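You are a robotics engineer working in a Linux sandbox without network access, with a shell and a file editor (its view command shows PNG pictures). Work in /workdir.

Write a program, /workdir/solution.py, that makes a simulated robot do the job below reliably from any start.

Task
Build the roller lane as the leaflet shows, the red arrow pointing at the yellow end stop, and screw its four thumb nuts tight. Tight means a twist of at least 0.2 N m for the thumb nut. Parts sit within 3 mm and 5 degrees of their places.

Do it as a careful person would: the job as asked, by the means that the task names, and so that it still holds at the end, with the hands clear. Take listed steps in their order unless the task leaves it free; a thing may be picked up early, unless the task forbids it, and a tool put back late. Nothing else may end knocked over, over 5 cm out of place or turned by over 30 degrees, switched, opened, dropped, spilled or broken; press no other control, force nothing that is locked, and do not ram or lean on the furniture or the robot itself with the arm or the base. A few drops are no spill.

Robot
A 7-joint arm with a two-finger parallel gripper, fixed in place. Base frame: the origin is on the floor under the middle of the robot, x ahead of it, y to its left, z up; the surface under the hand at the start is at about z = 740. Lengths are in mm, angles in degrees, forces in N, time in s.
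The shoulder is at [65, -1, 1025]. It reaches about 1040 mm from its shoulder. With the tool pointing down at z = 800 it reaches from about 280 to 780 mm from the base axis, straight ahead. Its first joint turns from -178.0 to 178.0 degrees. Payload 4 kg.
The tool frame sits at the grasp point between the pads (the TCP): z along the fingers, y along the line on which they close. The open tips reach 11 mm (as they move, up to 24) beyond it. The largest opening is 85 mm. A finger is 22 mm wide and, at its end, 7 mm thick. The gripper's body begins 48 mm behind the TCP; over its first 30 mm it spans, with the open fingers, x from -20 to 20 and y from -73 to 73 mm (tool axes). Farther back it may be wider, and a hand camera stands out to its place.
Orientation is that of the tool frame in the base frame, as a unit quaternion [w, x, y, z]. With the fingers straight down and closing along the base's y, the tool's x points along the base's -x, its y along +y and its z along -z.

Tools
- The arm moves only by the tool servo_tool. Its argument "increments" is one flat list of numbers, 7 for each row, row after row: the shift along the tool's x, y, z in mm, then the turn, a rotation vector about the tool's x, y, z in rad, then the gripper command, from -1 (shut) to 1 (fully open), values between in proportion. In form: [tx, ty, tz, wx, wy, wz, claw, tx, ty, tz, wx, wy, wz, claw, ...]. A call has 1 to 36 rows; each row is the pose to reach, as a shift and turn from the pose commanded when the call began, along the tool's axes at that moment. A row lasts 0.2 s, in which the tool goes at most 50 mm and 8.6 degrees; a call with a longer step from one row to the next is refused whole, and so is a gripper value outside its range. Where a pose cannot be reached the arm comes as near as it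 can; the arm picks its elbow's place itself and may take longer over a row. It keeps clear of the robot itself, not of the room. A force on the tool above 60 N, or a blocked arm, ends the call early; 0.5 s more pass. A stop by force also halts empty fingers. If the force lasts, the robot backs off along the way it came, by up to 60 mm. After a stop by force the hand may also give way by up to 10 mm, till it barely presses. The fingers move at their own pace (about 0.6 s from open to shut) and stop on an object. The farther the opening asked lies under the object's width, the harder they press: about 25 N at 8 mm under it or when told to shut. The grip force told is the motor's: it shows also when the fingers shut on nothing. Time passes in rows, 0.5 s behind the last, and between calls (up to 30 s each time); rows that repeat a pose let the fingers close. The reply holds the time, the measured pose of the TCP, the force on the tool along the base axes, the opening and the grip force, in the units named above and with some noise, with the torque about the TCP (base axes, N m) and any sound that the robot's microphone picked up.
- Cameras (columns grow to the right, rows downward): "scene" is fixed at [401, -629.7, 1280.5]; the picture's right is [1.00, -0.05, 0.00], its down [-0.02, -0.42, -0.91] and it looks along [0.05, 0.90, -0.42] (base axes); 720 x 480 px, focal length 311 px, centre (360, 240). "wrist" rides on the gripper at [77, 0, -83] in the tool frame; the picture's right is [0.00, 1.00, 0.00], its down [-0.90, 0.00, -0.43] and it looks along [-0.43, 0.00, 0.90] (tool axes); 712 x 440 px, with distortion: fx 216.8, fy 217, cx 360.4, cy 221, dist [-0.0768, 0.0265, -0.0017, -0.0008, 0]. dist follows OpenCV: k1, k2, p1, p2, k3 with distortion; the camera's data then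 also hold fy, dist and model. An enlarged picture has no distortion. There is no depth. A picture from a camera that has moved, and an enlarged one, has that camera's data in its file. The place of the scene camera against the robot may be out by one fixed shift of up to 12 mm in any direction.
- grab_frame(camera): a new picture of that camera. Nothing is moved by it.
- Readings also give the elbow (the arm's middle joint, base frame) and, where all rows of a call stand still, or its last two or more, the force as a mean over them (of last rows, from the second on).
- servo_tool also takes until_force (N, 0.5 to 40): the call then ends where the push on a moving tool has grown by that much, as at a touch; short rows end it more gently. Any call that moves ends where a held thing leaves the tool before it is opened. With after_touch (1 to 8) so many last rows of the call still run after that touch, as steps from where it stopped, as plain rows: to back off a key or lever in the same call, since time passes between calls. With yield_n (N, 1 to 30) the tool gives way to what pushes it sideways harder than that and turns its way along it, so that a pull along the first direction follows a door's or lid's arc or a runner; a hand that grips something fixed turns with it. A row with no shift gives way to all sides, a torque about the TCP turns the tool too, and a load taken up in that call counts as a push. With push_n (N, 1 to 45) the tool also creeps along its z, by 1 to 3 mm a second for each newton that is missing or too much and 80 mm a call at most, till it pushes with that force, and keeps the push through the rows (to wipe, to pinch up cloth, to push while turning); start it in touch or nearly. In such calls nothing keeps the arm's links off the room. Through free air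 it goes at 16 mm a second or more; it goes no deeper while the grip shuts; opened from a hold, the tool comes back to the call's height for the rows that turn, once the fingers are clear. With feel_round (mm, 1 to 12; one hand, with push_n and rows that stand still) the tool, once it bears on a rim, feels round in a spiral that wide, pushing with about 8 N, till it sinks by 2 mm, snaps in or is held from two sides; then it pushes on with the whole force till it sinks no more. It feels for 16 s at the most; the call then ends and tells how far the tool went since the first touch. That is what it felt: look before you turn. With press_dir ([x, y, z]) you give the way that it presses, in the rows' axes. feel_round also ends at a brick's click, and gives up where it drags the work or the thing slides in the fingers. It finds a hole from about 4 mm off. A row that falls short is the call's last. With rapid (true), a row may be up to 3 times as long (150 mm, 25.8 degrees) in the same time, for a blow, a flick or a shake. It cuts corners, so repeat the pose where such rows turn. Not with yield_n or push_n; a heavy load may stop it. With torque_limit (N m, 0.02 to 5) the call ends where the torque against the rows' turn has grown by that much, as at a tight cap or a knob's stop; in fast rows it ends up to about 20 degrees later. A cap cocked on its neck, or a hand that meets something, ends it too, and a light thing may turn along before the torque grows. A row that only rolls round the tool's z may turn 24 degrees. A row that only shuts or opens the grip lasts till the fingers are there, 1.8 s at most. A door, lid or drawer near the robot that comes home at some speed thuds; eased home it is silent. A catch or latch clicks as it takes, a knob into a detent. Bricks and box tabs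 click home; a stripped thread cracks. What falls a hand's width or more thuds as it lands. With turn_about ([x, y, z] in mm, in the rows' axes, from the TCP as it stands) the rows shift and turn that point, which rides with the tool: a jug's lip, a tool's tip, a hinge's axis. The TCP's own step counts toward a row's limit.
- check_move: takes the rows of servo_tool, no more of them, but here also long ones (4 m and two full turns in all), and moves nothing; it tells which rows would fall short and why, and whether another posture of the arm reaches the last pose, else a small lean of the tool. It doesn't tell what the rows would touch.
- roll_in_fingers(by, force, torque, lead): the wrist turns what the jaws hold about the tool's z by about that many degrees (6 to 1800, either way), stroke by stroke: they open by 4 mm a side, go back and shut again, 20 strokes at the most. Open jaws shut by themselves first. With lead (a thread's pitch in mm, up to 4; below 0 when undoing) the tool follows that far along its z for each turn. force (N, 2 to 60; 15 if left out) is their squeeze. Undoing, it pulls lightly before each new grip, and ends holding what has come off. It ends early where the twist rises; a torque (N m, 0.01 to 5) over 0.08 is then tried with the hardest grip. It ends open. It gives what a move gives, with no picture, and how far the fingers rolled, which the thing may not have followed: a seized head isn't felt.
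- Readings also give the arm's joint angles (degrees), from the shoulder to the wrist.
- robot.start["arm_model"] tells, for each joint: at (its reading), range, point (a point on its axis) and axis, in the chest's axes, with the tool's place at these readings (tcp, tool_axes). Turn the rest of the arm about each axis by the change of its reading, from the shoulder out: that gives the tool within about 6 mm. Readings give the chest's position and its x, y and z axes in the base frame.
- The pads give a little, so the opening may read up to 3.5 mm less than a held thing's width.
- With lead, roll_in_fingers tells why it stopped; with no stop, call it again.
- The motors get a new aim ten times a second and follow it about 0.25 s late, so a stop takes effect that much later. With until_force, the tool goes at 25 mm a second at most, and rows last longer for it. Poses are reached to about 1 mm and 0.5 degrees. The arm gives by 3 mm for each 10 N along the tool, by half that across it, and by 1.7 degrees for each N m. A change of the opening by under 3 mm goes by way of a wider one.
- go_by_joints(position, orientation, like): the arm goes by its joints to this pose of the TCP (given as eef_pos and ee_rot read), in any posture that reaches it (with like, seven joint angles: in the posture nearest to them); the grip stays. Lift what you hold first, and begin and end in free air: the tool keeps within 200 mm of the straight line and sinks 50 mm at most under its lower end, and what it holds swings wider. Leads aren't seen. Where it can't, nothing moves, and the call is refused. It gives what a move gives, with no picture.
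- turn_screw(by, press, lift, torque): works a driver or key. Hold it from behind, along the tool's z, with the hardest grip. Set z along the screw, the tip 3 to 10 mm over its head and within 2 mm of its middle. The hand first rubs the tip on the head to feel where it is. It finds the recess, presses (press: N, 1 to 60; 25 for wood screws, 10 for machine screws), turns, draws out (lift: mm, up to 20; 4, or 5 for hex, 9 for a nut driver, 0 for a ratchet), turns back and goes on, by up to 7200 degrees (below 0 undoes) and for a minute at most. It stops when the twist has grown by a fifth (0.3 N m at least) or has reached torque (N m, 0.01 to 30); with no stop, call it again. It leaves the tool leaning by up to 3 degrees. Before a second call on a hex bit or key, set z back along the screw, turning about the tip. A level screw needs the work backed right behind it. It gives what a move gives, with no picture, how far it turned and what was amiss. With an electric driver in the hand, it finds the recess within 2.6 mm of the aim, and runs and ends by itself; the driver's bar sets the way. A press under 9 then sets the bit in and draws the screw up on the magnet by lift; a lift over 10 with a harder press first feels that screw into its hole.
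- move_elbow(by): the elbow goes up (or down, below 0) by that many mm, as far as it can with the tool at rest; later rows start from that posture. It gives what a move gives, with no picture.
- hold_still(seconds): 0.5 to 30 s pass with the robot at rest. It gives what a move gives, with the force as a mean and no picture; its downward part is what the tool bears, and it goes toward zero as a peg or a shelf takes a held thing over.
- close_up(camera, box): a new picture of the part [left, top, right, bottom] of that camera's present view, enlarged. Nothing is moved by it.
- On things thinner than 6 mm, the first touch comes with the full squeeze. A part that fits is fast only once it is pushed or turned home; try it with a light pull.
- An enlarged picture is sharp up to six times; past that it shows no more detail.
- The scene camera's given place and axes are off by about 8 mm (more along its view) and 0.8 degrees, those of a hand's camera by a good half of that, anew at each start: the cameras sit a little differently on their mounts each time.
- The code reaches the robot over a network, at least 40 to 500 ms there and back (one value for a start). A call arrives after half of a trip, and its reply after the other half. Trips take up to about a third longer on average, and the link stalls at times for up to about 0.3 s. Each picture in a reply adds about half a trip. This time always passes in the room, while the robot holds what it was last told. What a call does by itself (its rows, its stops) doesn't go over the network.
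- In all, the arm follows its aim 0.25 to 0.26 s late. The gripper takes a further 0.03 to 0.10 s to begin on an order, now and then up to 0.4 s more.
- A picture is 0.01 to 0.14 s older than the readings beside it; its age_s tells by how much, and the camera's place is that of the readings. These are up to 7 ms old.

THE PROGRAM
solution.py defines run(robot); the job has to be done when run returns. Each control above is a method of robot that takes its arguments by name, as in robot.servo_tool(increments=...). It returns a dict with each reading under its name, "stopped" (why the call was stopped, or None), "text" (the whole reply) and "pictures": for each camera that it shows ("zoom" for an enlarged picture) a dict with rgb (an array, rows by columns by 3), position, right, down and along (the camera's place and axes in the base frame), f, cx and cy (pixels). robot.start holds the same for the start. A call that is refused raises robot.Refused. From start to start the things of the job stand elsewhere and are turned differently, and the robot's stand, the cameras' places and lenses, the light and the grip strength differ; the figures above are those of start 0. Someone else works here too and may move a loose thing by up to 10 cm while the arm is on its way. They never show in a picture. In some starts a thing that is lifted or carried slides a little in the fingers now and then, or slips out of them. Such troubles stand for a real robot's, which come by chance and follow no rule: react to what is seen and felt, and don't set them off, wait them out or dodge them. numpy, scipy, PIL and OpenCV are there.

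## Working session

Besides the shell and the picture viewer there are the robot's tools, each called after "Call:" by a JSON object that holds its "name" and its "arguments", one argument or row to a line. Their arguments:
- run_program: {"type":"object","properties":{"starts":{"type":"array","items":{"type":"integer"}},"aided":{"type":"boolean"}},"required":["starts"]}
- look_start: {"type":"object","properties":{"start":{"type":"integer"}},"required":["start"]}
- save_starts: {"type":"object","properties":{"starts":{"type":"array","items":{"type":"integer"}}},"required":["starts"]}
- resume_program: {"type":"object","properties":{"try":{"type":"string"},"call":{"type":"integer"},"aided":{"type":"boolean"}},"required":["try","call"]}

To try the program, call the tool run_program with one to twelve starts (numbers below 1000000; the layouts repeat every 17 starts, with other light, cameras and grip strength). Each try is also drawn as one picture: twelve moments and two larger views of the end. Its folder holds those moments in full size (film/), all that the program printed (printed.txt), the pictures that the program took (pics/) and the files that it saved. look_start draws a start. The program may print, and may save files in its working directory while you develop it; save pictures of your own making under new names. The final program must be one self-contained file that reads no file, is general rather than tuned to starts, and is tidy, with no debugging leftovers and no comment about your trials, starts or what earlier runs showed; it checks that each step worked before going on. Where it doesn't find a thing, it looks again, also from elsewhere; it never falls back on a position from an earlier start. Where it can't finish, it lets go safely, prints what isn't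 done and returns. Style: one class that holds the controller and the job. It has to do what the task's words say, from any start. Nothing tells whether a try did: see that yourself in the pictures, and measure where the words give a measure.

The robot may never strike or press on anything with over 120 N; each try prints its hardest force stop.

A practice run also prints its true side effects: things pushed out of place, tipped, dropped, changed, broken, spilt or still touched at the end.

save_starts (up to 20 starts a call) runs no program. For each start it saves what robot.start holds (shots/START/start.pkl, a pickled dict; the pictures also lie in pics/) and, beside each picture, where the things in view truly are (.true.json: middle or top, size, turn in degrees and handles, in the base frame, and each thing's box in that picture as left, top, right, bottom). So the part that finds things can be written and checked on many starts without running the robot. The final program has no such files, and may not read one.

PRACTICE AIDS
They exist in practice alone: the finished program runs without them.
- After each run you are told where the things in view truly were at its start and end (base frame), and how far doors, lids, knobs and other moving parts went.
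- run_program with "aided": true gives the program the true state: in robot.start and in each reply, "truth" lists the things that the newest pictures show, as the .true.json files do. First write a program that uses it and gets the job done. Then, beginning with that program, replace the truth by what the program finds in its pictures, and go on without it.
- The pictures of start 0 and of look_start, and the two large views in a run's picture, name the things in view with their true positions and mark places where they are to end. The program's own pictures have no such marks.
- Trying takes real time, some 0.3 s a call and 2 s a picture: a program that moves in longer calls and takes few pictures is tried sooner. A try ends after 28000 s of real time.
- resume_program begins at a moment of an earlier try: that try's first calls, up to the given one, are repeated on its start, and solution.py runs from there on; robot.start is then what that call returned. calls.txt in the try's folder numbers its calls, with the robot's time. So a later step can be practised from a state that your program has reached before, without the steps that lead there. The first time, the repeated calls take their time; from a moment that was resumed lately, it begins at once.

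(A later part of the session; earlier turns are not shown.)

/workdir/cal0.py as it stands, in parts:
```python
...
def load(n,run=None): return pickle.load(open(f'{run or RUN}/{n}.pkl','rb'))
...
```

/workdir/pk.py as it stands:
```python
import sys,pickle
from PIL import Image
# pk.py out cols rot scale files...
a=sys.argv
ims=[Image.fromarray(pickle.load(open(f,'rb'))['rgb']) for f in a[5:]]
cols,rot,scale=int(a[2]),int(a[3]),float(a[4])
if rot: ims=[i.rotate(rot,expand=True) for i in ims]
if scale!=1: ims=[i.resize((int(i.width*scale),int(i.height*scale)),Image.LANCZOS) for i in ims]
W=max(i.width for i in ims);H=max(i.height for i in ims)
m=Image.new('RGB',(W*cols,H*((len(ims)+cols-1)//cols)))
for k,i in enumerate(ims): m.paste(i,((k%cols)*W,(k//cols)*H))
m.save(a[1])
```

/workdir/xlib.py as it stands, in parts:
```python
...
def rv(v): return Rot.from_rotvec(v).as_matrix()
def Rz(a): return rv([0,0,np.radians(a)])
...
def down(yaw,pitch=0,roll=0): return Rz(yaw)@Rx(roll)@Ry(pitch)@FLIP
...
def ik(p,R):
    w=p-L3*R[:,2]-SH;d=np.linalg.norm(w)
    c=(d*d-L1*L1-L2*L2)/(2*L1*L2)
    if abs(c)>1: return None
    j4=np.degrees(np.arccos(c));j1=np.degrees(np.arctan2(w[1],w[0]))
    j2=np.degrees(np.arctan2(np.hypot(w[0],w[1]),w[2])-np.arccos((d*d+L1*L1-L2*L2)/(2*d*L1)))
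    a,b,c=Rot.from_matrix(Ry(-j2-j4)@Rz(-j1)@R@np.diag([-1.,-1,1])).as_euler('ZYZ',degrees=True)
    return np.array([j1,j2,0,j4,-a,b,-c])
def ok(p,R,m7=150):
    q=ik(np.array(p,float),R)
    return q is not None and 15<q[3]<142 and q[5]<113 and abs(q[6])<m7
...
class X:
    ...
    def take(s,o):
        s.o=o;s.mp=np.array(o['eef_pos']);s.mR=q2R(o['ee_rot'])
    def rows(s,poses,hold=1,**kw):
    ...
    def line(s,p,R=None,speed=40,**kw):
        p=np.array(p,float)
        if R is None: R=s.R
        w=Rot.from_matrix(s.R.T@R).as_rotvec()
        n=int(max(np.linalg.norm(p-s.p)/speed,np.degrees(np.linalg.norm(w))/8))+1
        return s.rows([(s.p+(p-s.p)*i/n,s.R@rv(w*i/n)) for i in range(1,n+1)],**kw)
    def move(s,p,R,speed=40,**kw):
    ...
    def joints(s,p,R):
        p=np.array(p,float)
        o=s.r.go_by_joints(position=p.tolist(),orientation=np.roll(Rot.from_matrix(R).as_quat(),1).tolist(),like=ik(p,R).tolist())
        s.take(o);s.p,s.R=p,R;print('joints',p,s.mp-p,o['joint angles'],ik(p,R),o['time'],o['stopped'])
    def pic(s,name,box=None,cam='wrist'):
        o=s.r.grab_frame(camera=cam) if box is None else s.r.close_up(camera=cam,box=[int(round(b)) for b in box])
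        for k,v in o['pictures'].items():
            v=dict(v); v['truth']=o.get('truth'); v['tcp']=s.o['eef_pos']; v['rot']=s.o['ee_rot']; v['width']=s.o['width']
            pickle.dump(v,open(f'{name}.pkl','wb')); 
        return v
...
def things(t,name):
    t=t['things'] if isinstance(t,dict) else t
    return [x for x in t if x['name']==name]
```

View /workdir/pics/a.png

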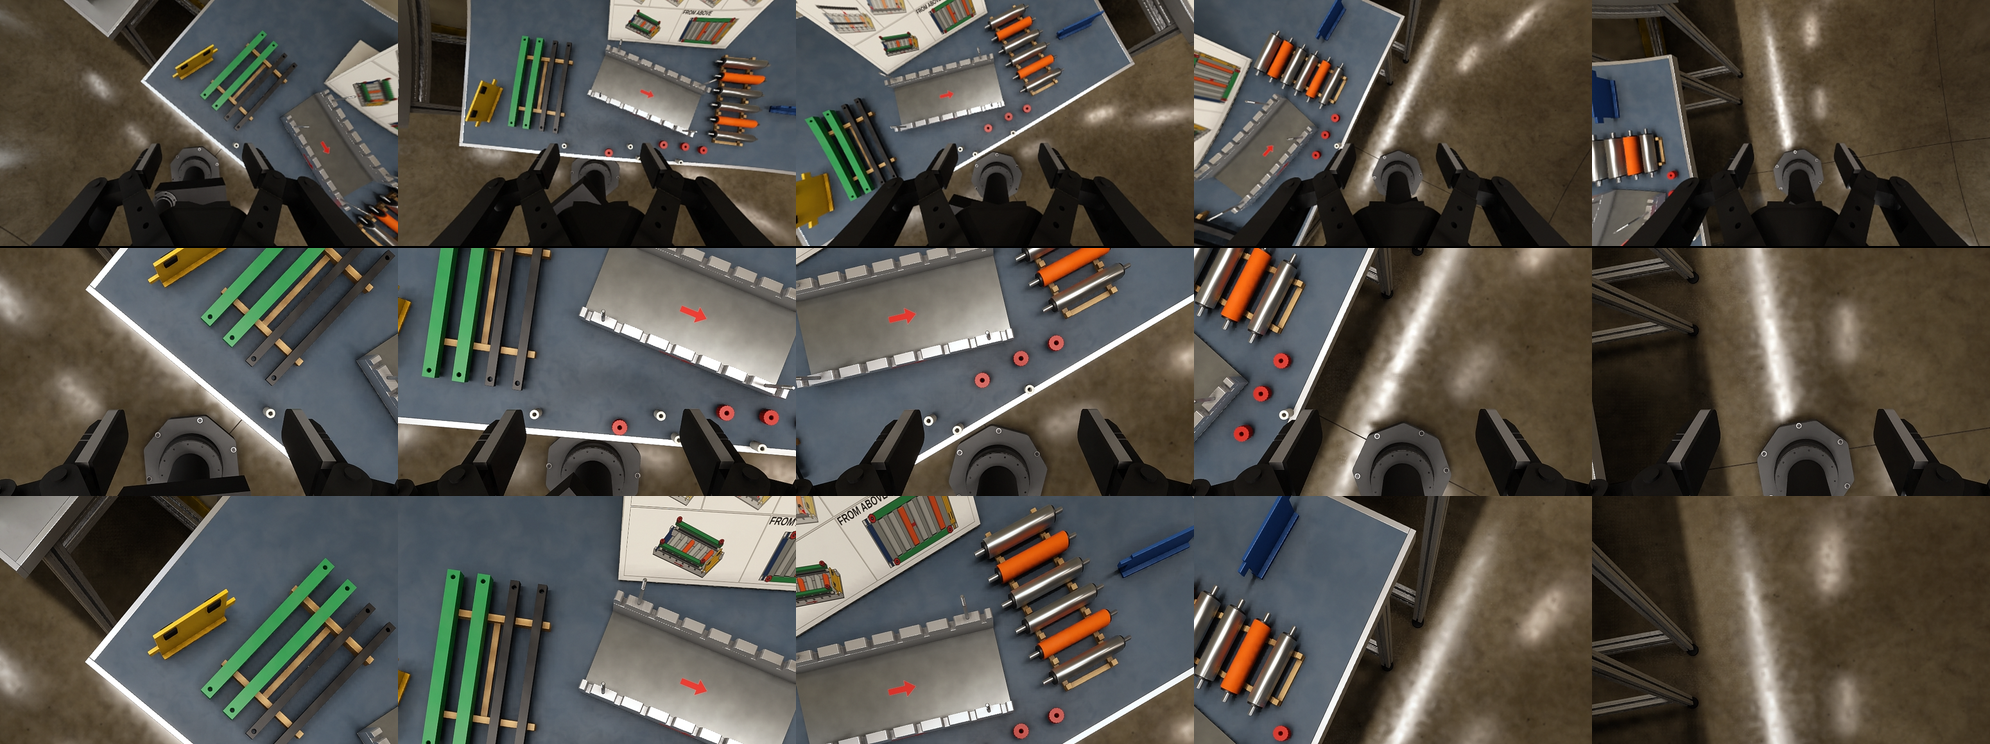

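View /workdir/pics/b.png

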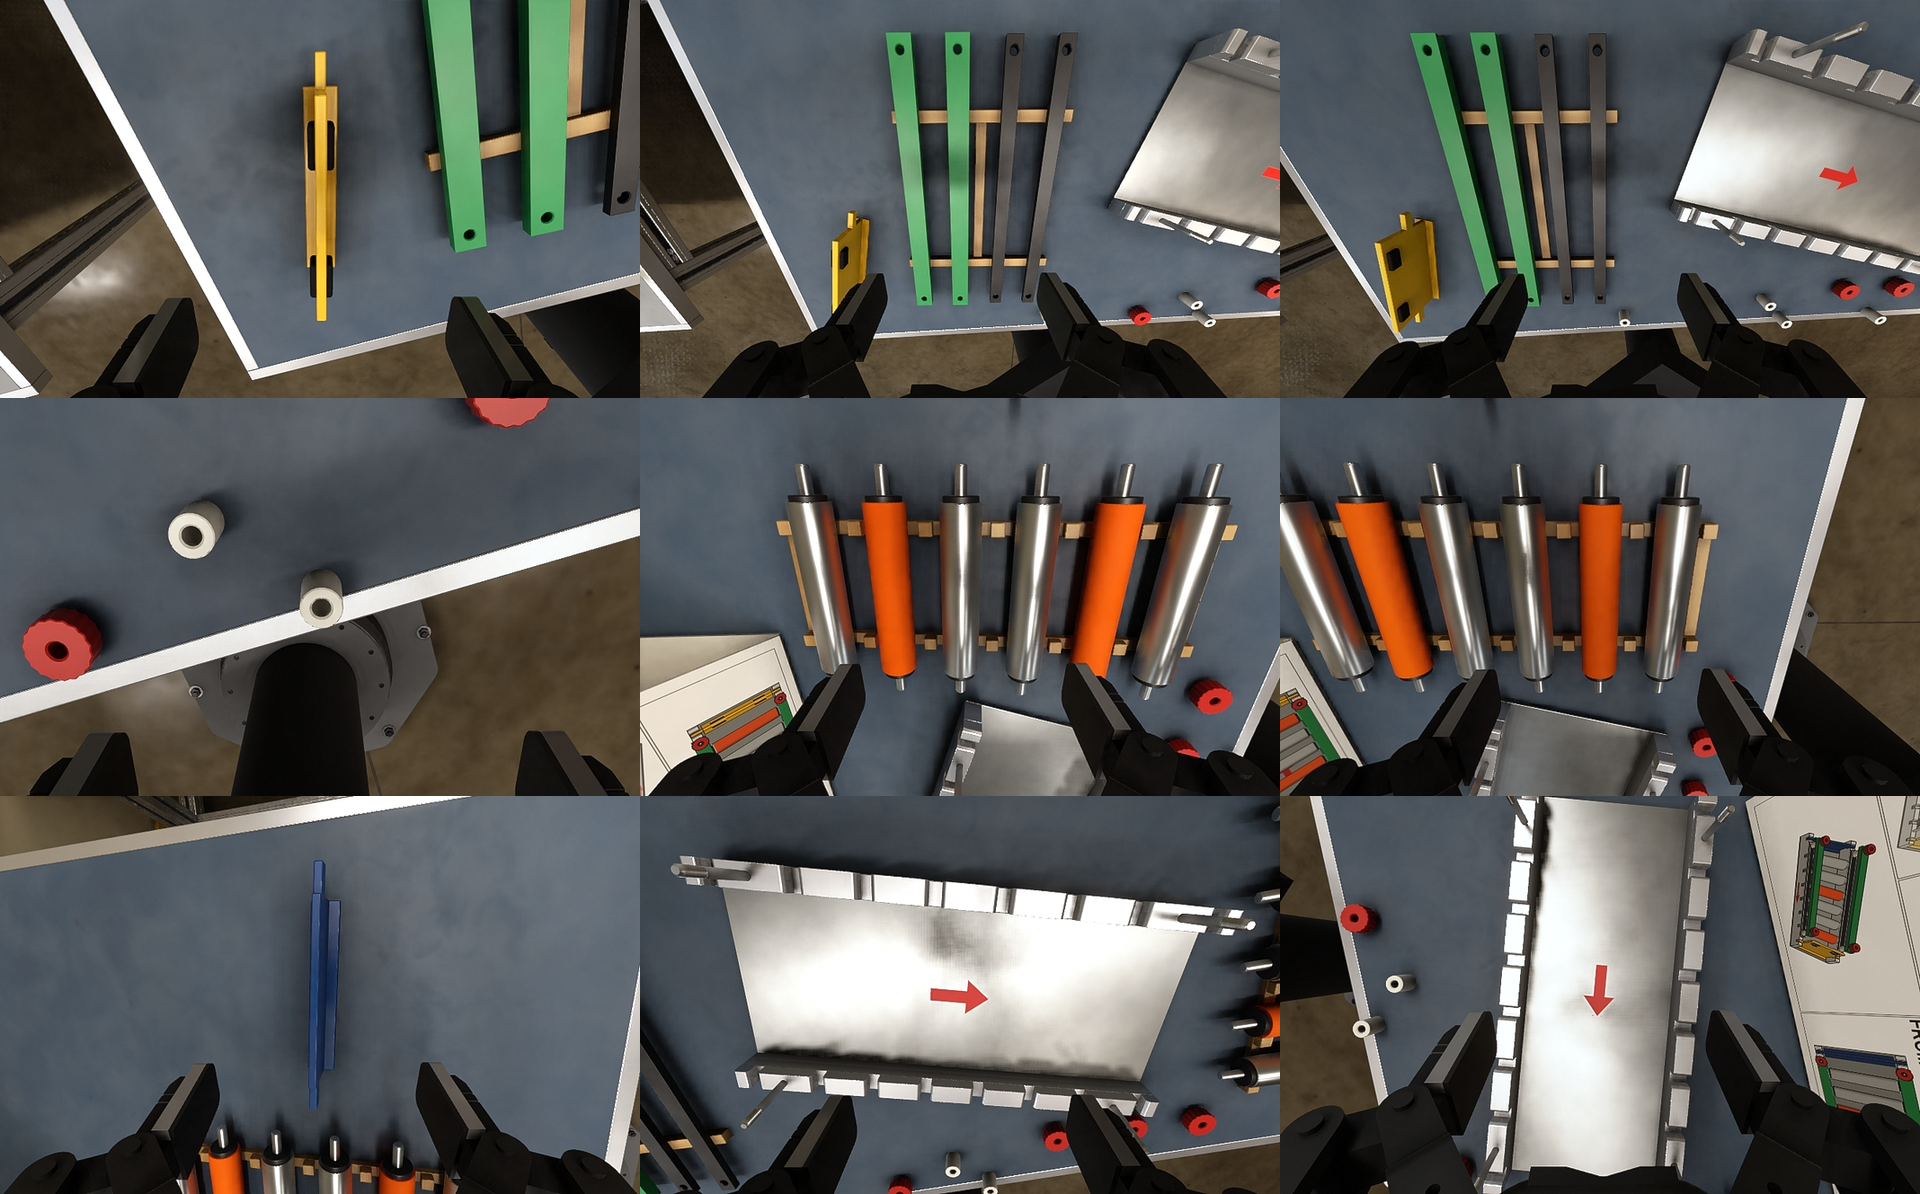

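```bash
cd /workdir && python -c "
import numpy as np;print(np.load('cal4.npy'))" && grep -A17 "== start 4 " tab.txt | cut -c1-110 && cat > exp1.py <<'E'
import builtins
LOG=open('log.txt','w')
def print(*a): builtins.print(*a,file=LOG,flush=True)
CAL=np.array(CALV)
def corr(v,c):
    v=dict(v);A=np.stack([v['right'],v['down'],v['along']],1)
    u,_,w=np.linalg.svd(A);A=u@w
    v['position']=v['position']+A@c[:3];A=A@rv(np.radians(c[3:6]))
    v['right'],v['down'],v['along']=A.T;return v
def reach(w): return 11+np.sqrt(57.15**2-(w/2-4.9)**2)-43
def trim(x,p,R,tol=.35):
    for k in range(5):
        e=p-x.mp;er=Rot.from_matrix(R@x.mR.T)
        if np.linalg.norm(e[:2])<tol and abs(e[2])<1 and np.degrees(er.magnitude())<.2:break
        q,Q=x.p+e,er.as_matrix()@x.R
        x.rows([(q+[0,0,2.5],Rz(1.2)@Q),(q,Q)])
def grip(x,w):
    x.g=float(np.clip(w/42.5-1,-1,1));x.rows([(x.p,x.R)],hold=2);print('  grip',w,x.o['width'],x.o['grasp_force'])
def still(x,tag):
    o=x.r.hold_still(seconds=1);print('  STILL',tag,o['ft_force'],o['moment'],o['width'],o['eef_pos'])
def choose(P,yaws,tilts):
    best=None
    for t in tilts:
        for y in yaws:
            R=down(y,t)
            if ok(P,R,140) and ok(np.array([P[0],P[1],930]),R,140):
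                c=abs(t)*10+abs(ik(P,R)[6])
                if best is None or c<best[0]:best=(c,y,t)
    return best[1:]
def up(x,z=930): x.line(np.array([x.p[0],x.p[1],z]))
def do(x,tag,P,ax,w,tip,Q,qax,gap=12):
    # P: centre of the part; tip: fingertip height relative to the centre
    y,t=choose(P,[ax,ax+180] if ax is not None else [np.degrees(np.arctan2(P[1],P[0]-60))+180],[0,10,-10,20,-20,30,-30] if ax is not None else [0])
    R=down(y,t);off=np.array([0,0,tip])-R[:,2]*reach(w)+[0,0,11*abs(np.sin(np.radians(t)))]
    x.g=(w+gap)/42.5-1
    x.move(np.array([*(P+off)[:2],930]),R);x.line(P+off+[0,0,60]);x.pic(tag+'_pre');trim(x,P+off+[0,0,60],R);still(x,'empty')
    x.line(x.p-[0,0,60],speed=20);x.pic(tag+'_at');grip(x,0);still(x,'shut');held=x.mp-P;print('held',held)
    x.line(x.p+[0,0,40],speed=10);still(x,'lifted');up(x);x.pic(tag+'_hand')
    y2,_=choose(Q+held,[qax,qax+180],[t]);R2=down(y2,t);held=Rz(y2-y)@held
    x.move(np.array([*(Q+held)[:2],930]),R2)
    H={'end':48,'ent':48,'bra':22,'ste':22,'kee':62,'spa':54,'gui':32,'nut':20}[tag[:3]]
    x.line(Q+held+[0,0,H]);trim(x,Q+held+[0,0,H],R2);x.pic(tag+'_over');x.pic(tag+'_overz',[178,111,534,331]);still(x,'over')
    o=x.line(x.p-[0,0,H+3],speed=5,until_force=5,hold=0);print('PLACED',tag,x.mp-(Q+held),o['text']);still(x,'down');x.pic(tag+'_down')
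    if tag[:3]=='nut':
        for k in range(4):
            o=x.r.roll_in_fingers(by=1800,force=15,torque=.3,lead=1.);x.take(o);x.p,x.R=x.mp,x.mR;print('ROLL',o['text']);x.pic(tag+f'_roll{k}',[178,111,534,331])
            if o['stopped']:break
    grip(x,w+8);up(x);x.pic(tag+'_done')
def run(robot):
    x=X(robot);T=robot.start['truth']
    O=np.array([CAL[6],CAL[7],740]);fy=CAL[9];F=lambda *p:O+Rz(fy)@np.array(p,float)
    az=np.degrees(np.arctan2(O[1],O[0]-60))
    R=down(az+180,25.5);x.joints(O+[-100,0,330],R);v=x.pic('top');T=v['truth'];T0=robot.start['truth']
    def th(n):
        a=things(T0,n);return a if a else things(T,n)
    C=lambda t:np.array(t['centre'],float)
    t=th('end stop')[0];do(x,'end',C(t),t['yaw']+90,6,10,F(167.5,0,41),fy+90,30)
    t=th('entry plate')[0];do(x,'ent',C(t)+[0,0,.5],t['yaw']+90,6,-3,F(-167.5,0,25.5),fy+90,30)
    for i,(t,X_) in enumerate(zip(th('brake roller'),(-23,115))): do(x,f'bra{i}',C(t),t['yaw']+90,28,-8,F(X_,0,32),fy+90)
    for i,(t,X_) in enumerate(zip(th('steel roller'),(-115,-69,23,69))): do(x,f'ste{i}',C(t),t['yaw']+90,28,-8,F(X_,0,32),fy+90)
    for i,(t,Y) in enumerate(zip(th('keeper strip'),(78,-78))): do(x,f'kee{i}',C(t),t['yaw'],16,-3.5,F(0,Y,44),fy,16)
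    S=[(143,78),(-143,78),(143,-78),(-143,-78)]
    for i,(t,s) in enumerate(zip(th('spacer'),S)): do(x,f'spa{i}',C(t),None,16,-5,F(*s,59),fy,16)
    t=th('guide rail')[0];P=C(t);k=C(th('keeper strip')[0]);n=Rz(t['yaw'])[:,1];n=n*np.sign((P-k)@n)
    do(x,'gui0',P,t['yaw'],22,-10,F(0,78,76),fy,16)
    x.joints(O+[-100,0,330],R);v=x.pic('top2')
    t=[t for t in things(v['truth'],'guide rail') if np.linalg.norm(C(t)-O)>150]
    print(v['truth'])
    if t: do(x,'gui1',C(t[0]),t[0]['yaw'],22,-10,F(0,-78,76),fy,16)
    x.joints(O+[-100,0,330],R);v=x.pic('top3')
E
(cat xlib.py; python -c "
import numpy as np;print('CALV=',np.load('cal4.npy').tolist())"; cat exp1.py) > solution.py
```

```text
[-3.16416680e+00 -2.01013406e-01  3.45207503e+00 -7.52999664e-01
  3.46208518e-01  2.11081808e-01  4.62973817e+02  1.49886596e+01
  7.46513100e+02 -8.93952592e+01  2.49726923e+01  5.42770455e+00
  1.89758276e+01  1.49797340e+01]
== start 4 eef [391.9, 149.2, 1000.3] [0.0, 0.0, 1.0, 0.0] scene [ 229.7 -489.7 1272.6] [ 0.4311  0.4612 -0.77
    brake roller [470.0, -306.0, 760.0] [28.0, 170.0, 28.0] -17.0 0 561 []
    brake roller [613.0, -350.0, 760.0] [28.0, 170.0, 28.0] -17.0 0 706 []
    end stop [400.0, 477.0, 775.0] [22.0, 170.0, 70.0] 75.0 0 623 []
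    entry plate [442.0, -502.0, 759.0] [22.0, 170.0, 39.0] 88.0 0 669 []
    guide rail [478.0, 339.0, 758.0] [310.0, 22.0, 12.0] 2.0 0 586 []
    keeper strip [479.0, 287.0, 756.0] [310.0, 16.0, 8.0] 2.0 0 558 []
    keeper strip [481.0, 239.0, 756.0] [310.0, 16.0, 8.0] 2.0 0 537 []
    lane frame [463.0, 16.0, 787.0] [368.0, 172.0, 95.0] -89.0 0 463 []
    spacer [306.0, 97.0, 751.0] [16.0, 16.0, 22.0] -49.0 0 321 []
    spacer [319.0, 152.0, 751.0] [16.0, 16.0, 22.0] -139.0 0 353 []
    spacer [346.0, -136.0, 751.0] [16.0, 16.0, 22.0] 16.0 0 372 []
    spacer [589.0, -21.0, 751.0] [16.0, 16.0, 22.0] 49.0 0 589 []
    steel roller [422.0, -291.0, 760.0] [28.0, 170.0, 28.0] -17.0 0 513 []
    steel roller [518.0, -321.0, 760.0] [28.0, 170.0, 28.0] -17.0 0 609 []
    steel roller [566.0, -335.0, 760.0] [28.0, 170.0, 28.0] -17.0 0 658 []
    steel roller [661.0, -365.0, 760.0] [28.0, 170.0, 28.0] -17.0 0 755 []
== start 5 eef [464.5, 12.6, 1085.3] [0.0, 0.0, 1.0, 0.0] scene [  61.1  495.6 1430.9] [ 0.4923 -0.1938 -0.848
```

Call:
{"name": "run_program", "arguments": {
  "starts": [4],
  "aided": true
}}

```text
start 4: the program ran to its end; ended at 657 s after 497 calls; force stops 0; side effects: none; picture: runs/008_start4/film.png
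truly, at the start (base frame, mm): lane frame middle [463.0, 16.0, 787.0], turned -89.0 degrees; steel roller middle [566.0, -335.0, 760.0], turned -17.0 degrees; steel roller middle [422.0, -291.0, 760.0], turned -17.0 degrees; brake roller middle [470.0, -306.0, 760.0], turned -17.0 degrees; steel roller middle [661.0, -365.0, 760.0], turned -17.0 degrees; steel roller middle [518.0, -321.0, 760.0], turned -17.0 degrees; brake roller middle [613.0, -350.0, 760.0], turned -17.0 degrees; end stop middle [400.0, 477.0, 775.0], turned 75.0 degrees; entry plate middle [442.0, -502.0, 759.0], turned 88.0 degrees; spacer middle [589.0, -21.0, 751.0], turned 49.0 degrees; spacer middle [346.0, -136.0, 751.0], turned 16.0 degrees; keeper strip middle [481.0, 239.0, 756.0], turned 2.0 degrees; guide rail middle [478.0, 339.0, 758.0], turned 2.0 degrees; spacer middle [319.0, 152.0, 751.0], turned -139.0 degrees; spacer middle [306.0, 97.0, 751.0], turned -49.0 degrees; keeper strip middle [479.0, 287.0, 756.0], turned 2.0 degrees
truly, at the end (base frame, mm): lane frame middle [463.0, 16.0, 787.0], turned -89.0 degrees; steel roller middle [463.0, 131.0, 772.0], turned 91.0 degrees; steel roller middle [462.0, 85.0, 772.0], turned 91.0 degrees; brake roller middle [461.0, 39.0, 772.0], turned 91.0 degrees; steel roller middle [464.0, -7.0, 772.0], turned 91.0 degrees; steel roller middle [463.0, -54.0, 772.0], turned 91.0 degrees; brake roller middle [464.0, -100.0, 772.0], turned 91.0 degrees; end stop middle [466.0, -152.0, 780.0], turned 91.0 degrees; entry plate middle [461.0, 183.0, 764.0], turned 91.0 degrees; spacer middle [543.0, -127.0, 799.0], turned -39.0 degrees; spacer middle [539.0, 160.0, 799.0], turned 149.0 degrees; keeper strip middle [541.0, 16.0, 784.0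], turned 91.0 degrees; guide rail middle [541.0, 15.0, 824.0], turned 91.0 degrees; spacer middle [386.0, -128.0, 799.0], turned 102.0 degrees; spacer middle [384.0, 158.0, 799.0], turned 20.0 degrees; keeper strip middle [386.0, 15.0, 784.0], turned 91.0 degrees
```

```bash
cd /workdir/runs/008_start4 && grep -E "STILL (empty|lifted|down)|PLACED|held|grip 0" log.txt | cut -c1-150 | head -48; grep -m1 -A6 PLACED log.txt | cut -c1-700; grep -c '^mv' log.txt
```

```text
  STILL empty [-0.4, -0.3, -0.1] [0.0, -0.01, -0.01] 36.5 [400.1, 477.2, 870.3]
  grip 0 6.1 37.4
held [ 0.  -1.  36.1]
  STILL lifted [-0.4, 0.0, -1.4] [-0.01, 0.0, 0.01] 6.1 [400.6, 476.1, 851.1]
PLACED end [-0.11  0.47 -1.1 ] time: 48.5
  STILL down [0.1, 2.9, 0.8] [0.13, 0.16, -0.03] 6.1 [465.2, -153.1, 816.0]
  STILL empty [-0.1, 1.0, 0.5] [0.0, 0.04, 0.0] 36.2 [442.0, -502.4, 841.9]
  grip 0 6.3 37.2
held [-0.7  0.7 22.9]
  STILL lifted [0.0, -0.4, -2.0] [-0.01, -0.02, -0.02] 6.3 [441.3, -502.1, 821.7]
PLACED ent [ 0.13  0.45 -1.  ] time: 93.3
  STILL down [0.7, -0.3, 2.0] [0.05, -0.04, -0.02] 6.3 [460.6, 183.6, 787.4]
  STILL empty [0.6, 0.1, 0.3] [-0.02, -0.03, 0.03] 40.2 [470.3, -306.0, 835.5]
  grip 0 27.6 37.5
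held [-1.4 -0.8 15.5]
  STILL lifted [0.0, 0.1, -2.7] [0.01, 0.0, 0.0] 27.6 [470.2, -305.8, 816.6]
PLACED bra0 [-0.62  0.41  8.  ] time: 136.6
  STILL down [0.3, 0.0, -1.1] [0.01, -0.04, 0.03] 27.6 [463.3, 37.3, 795.4]
  STILL empty [0.0, 0.0, 0.3] [-0.02, 0.02, -0.02] 40.9 [612.7, -350.4, 836.7]
  grip 0 27.4 38.5
held [ 0.3  0.7 15.9]
  STILL lifted [-0.2, -0.2, -1.9] [-0.02, 0.01, 0.01] 27.4 [613.7, -350.4, 816.6]
PLACED bra1 [-0.03  0.03  0.5 ] time: 180.6
  STILL down [-0.2, 0.1, -2.1] [-0.04, 0.02, 0.02] 27.4 [463.4, -99.9, 788.4]
  STILL empty [-0.7, -0.4, -0.5] [0.01, 0.04, -0.01] 39.7 [565.7, -334.2, 836.9]
  grip 0 27.5 38.1
held [ 1.2 -1.  16.9]
  STILL lifted [-1.1, 0.0, -2.1] [0.0, 0.0, -0.02] 27.5 [567.0, -334.8, 816.8]
PLACED ste0 [ 0.75 -0.33  0.1 ] time: 223.8
  STILL down [-0.6, -0.2, -0.8] [-0.01, -0.04, 0.02] 27.5 [463.2, 131.1, 789.0]
  STILL empty [0.4, -0.7, -0.4] [0.0, 0.01, -0.02] 39.6 [421.3, -291.5, 834.9]
  grip 0 27.6 37.9
held [ 2.   0.4 15.3]
  STILL lifted [-0.2, -0.7, -0.8] [-0.01, -0.01, 0.0] 27.6 [422.7, -291.5, 814.8]
PLACED ste1 [ 0.04 -1.17  0.1 ] time: 267.1
  STILL down [0.5, 0.6, 0.5] [0.03, 0.2, -0.03] 27.6 [461.2, 84.6, 787.4]
  STILL empty [0.4, 0.8, 0.1] [0.01, -0.01, 0.01] 39.6 [662.7, -360.7, 837.2]
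  grip 0 27.4 37.4
held [ 2.7  5.7 15.6]
  STILL lifted [-0.1, 0.3, -1.7] [-0.02, -0.01, -0.02] 27.4 [662.9, -360.0, 817.2]
PLACED ste2 [ 0.83 -0.34  0.2 ] time: 311.2
  STILL down [0.6, 0.3, -0.4] [-0.02, -0.12, 0.02] 27.4 [458.0, -7.5, 787.8]
  STILL empty [0.7, -0.1, 0.1] [-0.01, 0.0, -0.01] 39.4 [516.8, -320.3, 836.3]
  grip 0 27.5 38.2
held [-0.8  3.1 16. ]
  STILL lifted [-0.2, 0.1, -0.8] [-0.01, -0.01, 0.0] 27.5 [516.2, -319.6, 816.0]
PLACED ste3 [-1.19  1.51  0.3 ] time: 354.6
  STILL down [-1.0, 4.4, 0.3] [0.04, -0.01, 0.22] 27.5 [460.0, -54.2, 788.4]
PLACED end [-0.11  0.47 -1.1 ] time: 48.5
eef_pos: [464.9, -153.0, 816.0]
ee_rot: [0.001, 1.0, 0.006, 0.002]
ft_force: [-1.3, 1.7, 0.6]
moment: [0.15, 0.1, 0.06]
width: 6.1
grasp_force: 36.3
311
```

View /workdir/runs/008_start4/film.png

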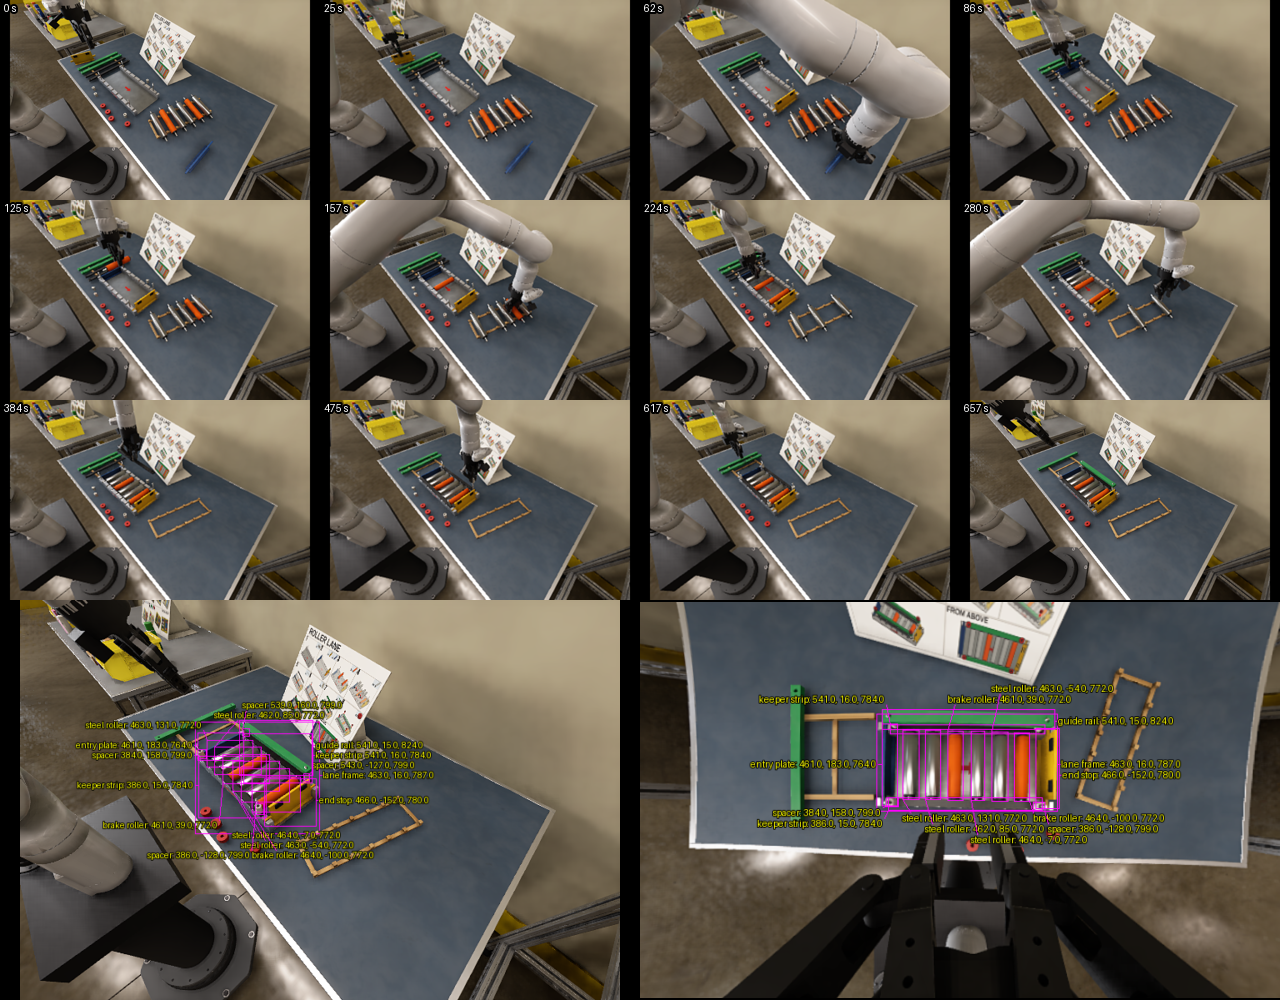

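```bash
cd /workdir/runs/008_start4 && grep -E "STILL (lifted|down)|PLACED|held|grip 0" log.txt | cut -c1-120 | tail -n +41 | head -36; awk '/PLACED ste1/{f=1} /PLACED ste2/{f=0} f' log.txt | grep ^mv | sed 's/  */ /g' | cut -c1-175; grep -A12 "PLACED bra0" log.txt | cut -c1-300 | head -14; ls -la --time-style=full-iso log.txt solution.py | cut -c30-
```

```text
  grip 0 16.1 37.5
held [-0.3 -1.2 22.9]
  STILL lifted [0.0, -0.1, -0.9] [-0.02, -0.01, -0.02] 16.1 [480.6, 239.8, 818.8]
PLACED kee0 [-0.86 -0.48 -0.3 ] time: 396.7
  STILL down [-0.5, 1.2, -0.1] [0.1, -0.03, -0.01] 16.1 [541.3, 15.0, 806.6]
  grip 0 15.8 37.8
held [-1.3 -0.1 20.5]
  STILL lifted [-0.7, 0.5, -0.9] [-0.02, -0.02, 0.07] 15.8 [479.8, 287.8, 816.7]
PLACED kee1 [0.35 1.14 0.1 ] time: 440.6
  STILL down [-0.7, -0.7, 3.0] [-0.43, 0.05, 0.0] 15.8 [385.6, 13.9, 804.7]
  grip 0 15.5 38.1
held [ 0.5  0.7 20. ]
  STILL lifted [0.1, -0.1, -0.3] [0.01, 0.02, 0.01] 15.5 [589.5, -20.0, 810.5]
PLACED spa0 [-0.3   0.24  0.1 ] time: 483.7
  STILL down [0.4, -0.7, 0.6] [0.04, 0.01, 0.03] 15.5 [543.1, -127.5, 819.1]
  grip 0 15.9 38.0
held [-1.  -0.6 19.3]
  STILL lifted [0.4, -0.7, 0.9] [0.0, 0.02, 0.0] 15.9 [346.6, -135.3, 810.8]
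PLACED spa1 [-0.64 -0.37 45.6 ] time: 523.4
  STILL down [0.1, 0.4, 0.9] [0.01, 0.02, -0.04] 15.9 [539.9, 157.8, 863.9]
  grip 0 15.7 38.2
held [-0.4 -1.4 20.5]
  STILL lifted [-0.6, 0.5, 0.2] [0.02, 0.01, 0.01] 15.7 [317.5, 149.9, 812.0]
PLACED spa2 [0.63 0.08 4.4 ] time: 565.9
  STILL down [3.6, 0.8, -1.3] [0.02, -0.03, 0.01] 15.7 [386.1, -127.7, 823.9]
  grip 0 15.5 38.1
held [ 1.2  0.  19.2]
  STILL lifted [-0.4, 0.4, 0.5] [0.01, 0.04, 0.02] 15.5 [307.4, 97.0, 810.6]
PLACED spa3 [ 0.8   1.12 45.7 ] time: 607.4
  STILL down [-0.4, 0.0, -0.5] [-0.02, 0.0, -0.01] 15.5 [384.8, 159.3, 864.0]
  grip 0 21.9 37.8
held [ 0.3  0.6 15.8]
  STILL lifted [0.6, -0.3, 0.0] [-0.01, -0.02, -0.01] 21.9 [479.6, 339.2, 813.4]
PLACED gui0 [0.92 0.27 7.9 ] time: 646.6
  STILL down [0.0, 2.6, 0.6] [-0.07, -0.04, 0.01] 21.9 [541.2, 16.3, 839.7]
mv [461.3 84.6 787.4] err [-0.2 -0.1 0.1] [0. 0. 0.] None [-0.5, -0.1, -0.2] 35.5 [5.8, 36.5, -8.4, 112.4, 9.4, 32.0, -19.8] 270.3
mv [461.3 84.6 930. ] err [ 0.4 -0.4 -0.1] [0. 0. 0.] None [-0.5, 0.0, -0.2] 35.5 [3.2, 21.8, -11.4, 103.0, 5.1, 55.9, -15.9] 271.9
mv [ 662.2 -360.9 930. ] err [1.26 0.54 2.4 ] [-0.13 -0.26 -0.2 ] None [0.2, -0.2, -0.9] 39.6 [-23.2, 63.7, 20.3, 22.1, -8.6, 92.8, -75.8] 276.0
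mv [ 662.2 -360.9 838. ] err [ 0.46 -0.06 1.04] [ 0.05 -0.13 -0.22] None [0.2, 0.0, 0.0] 39.6 [-21.5, 65.5, 20.0, 35.8, -8.6, 77.9, -75.9] 277.4
mv [ 661.8 -360.9 836.9] err [-0.98 -1.11 0.18] [ 0.01 -0.32 -0.43] None [0.2, -0.4, -0.6] 39.6 [-21.5, 65.2, 20.0, 36.8, -8.6, 77.1, -75.7] 278.9
mv [ 663.2 -359.8 837.8] err [-0.82 -0.67 1.22] [-0.01 -0.47 -0.06] None [-0.2, -0.5, 0.1] 39.6 [-21.3, 65.2, 19.9, 36.5, -8.5, 77.3, -75.4] 280.1
mv [ 663.1 -360.3 836.7] err [-1.06 -0.82 1.86] [-0.14 -0.15 -0.15] None [-0.1, 0.0, -0.1] 39.6 [-21.4, 65.9, 20.1, 35.0, -8.4, 78.7, -76.0] 281.3
mv [ 663.3 -360.1 836.1] err [-1.3 -0.98 1.3 ] [ 0.1 -0.14 -0.39] None [1.0, 0.3, -0.4] 39.6 [-21.6, 65.8, 19.9, 35.4, -8.7, 78.3, -75.8] 282.5
mv [ 663.5 -360. 836.7] err [-0.74 -0.73 0.64] [ 0.05 -0.44 -0.01] None [0.1, 0.8, -0.6] 39.6 [-21.3, 65.3, 19.9, 36.6, -8.5, 77.0, -75.4] 283.7
mv [ 663.5 -360. 776.7] err [ 0.16 0.67 -1.46] [ 0.07 -0.29 -0.03] None [-0.2, -0.8, 1.8] 39.6 [-20.8, 68.9, 19.6, 40.2, -9.0, 70.1, -76.0] 286.9
mv [ 663.5 -360. 776.7] err [ 0.16 0.67 -1.06] [ 0.05 -0.46 -0.17] None [0.9, -0.3, -0.7] 27.4 [-20.8, 68.9, 19.6, 40.2, -9.0, 70.0, -76.0] 288.7
mv [ 663.5 -360. 816.7] err [-0.54 -0.03 0.84] [ 0.07 -0.29 -0.03] None [0.6, 0.1, -1.8] 27.4 [-21.1, 66.3, 19.9, 38.1, -8.7, 74.6, -75.6] 292.2
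mv [ 663.5 -360. 930. ] err [0.56 1.17 2.9 ] [ 0.05 -0.46 -0.17] None [0.5, 0.9, -1.4] 27.4 [-23.0, 63.5, 20.2, 22.3, -8.5, 92.6, -75.4] 295.3
mv [457. -7.2 930. ] err [-0.07 -0.54 -1.7 ] [-0.14 0.13 -0.27] None [-0.1, 0.1, -1.3] 27.4 [-10.0, 14.4, -10.4, 115.3, 4.0, 40.6, -2.4] 299.2
mv [457. -7.2 809.6] err [-0.97 1.36 -0.7 ] [-0.14 0.02 -0.27] None [0.8, 0.3, -1.7] 27.4 [-5.2, 28.8, -5.5, 124.6, 9.0, 17.0, -7.5] 300.8
mv [457.9 -8.5 810.3] err [-0.53 1.72 -0.1 ] [ 0.02 -0.31 -0.06] None [-0.2, 0.5, -1.7] 27.4 [-6.5, 28.7, -6.4, 124.6, 8.9, 16.8, -6.4] 302.1
mv [457.5 -8.9 809.7] err [0.9 0.38 0.1 ] [-0.14 -0.18 -0.22] None [0.4, -0.1, -0.3] 27.4 [-5.8, 28.9, -5.7, 124.0, 9.0, 17.5, -6.9] 303.3
mv [456.1 -7.5 809.5] err [0.93 1.44 0.3 ] [-0.32 -0.05 -0.03] None [0.4, -0.8, -1.3] 27.4 [-5.5, 28.8, -5.7, 124.3, 9.1, 17.3, -7.0] 304.5
mv [456. -8.6 809.3] err [ 0.47 0.3 -0.1 ] [-0.23 -0.38 -0.4 ] None [0.3, 0.2, -1.2] 27.4 [-6.4, 28.8, -6.1, 124.8, 8.8, 16.5, -6.6] 305.8
mv [456.5 -7.5 809.7] err [ 0.2 -0.14 -0.4 ] [-0.06 -0.02 -0.3 ] None [0.1, -0.2, -1.4] 27.4 [-6.6, 29.0, -6.5, 124.1, 8.8, 17.7, -6.3] 307.0
mv [456.5 -7.5 784.7] err [ 1.3 -0.04 3.1 ] [-0.17 -0.25 -0.31] stopped in row 6: the force on the tool changed by as much as was asked; the commanded pose now lies on the row
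PLACED bra0 [-0.62  0.41  8.  ] time: 136.6
eef_pos: [463.3, 37.3, 795.5]
ee_rot: [-0.002, 1.0, 0.007, -0.004]
ft_force: [-0.2, 0.5, 0.1]
moment: [0.1, -0.42, 0.14]
width: 27.6
grasp_force: 37.9
joint angles: [-2.6, 35.4, -10.6, 112.8, 10.9, 33.1, -14.4]
elbow: [300.0, -16.7, 1368.5]
joints allow a turn about the tool's z of: [230.0, -240.0]
chest position: [-0.1, -0.0, 1024.9]
chest axes: [[1.0, 0.0, 0.0], [0.0, 1.0, 0.0], [0.0, 0.0, 1.0]]
stopped in row 6: the force on the tool changed by as much as was asked; the commanded pose now lies on the row's line, as far along as the tool got
8 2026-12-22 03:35:04.916622912 +0000 log.txt
1 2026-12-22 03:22:42.495281798 +0000 solution.py
```

```bash
cd /workdir && R=runs/008_start4 && python pk.py pics/a.png 3 0 0.92 $R/{end,ent,ste0,kee0,spa0,gui0}_over.pkl $R/{kee0,spa0,gui0}_overz.pkl $R/{kee0,spa0,gui0}_down.pkl
```

```text
(no output)
```

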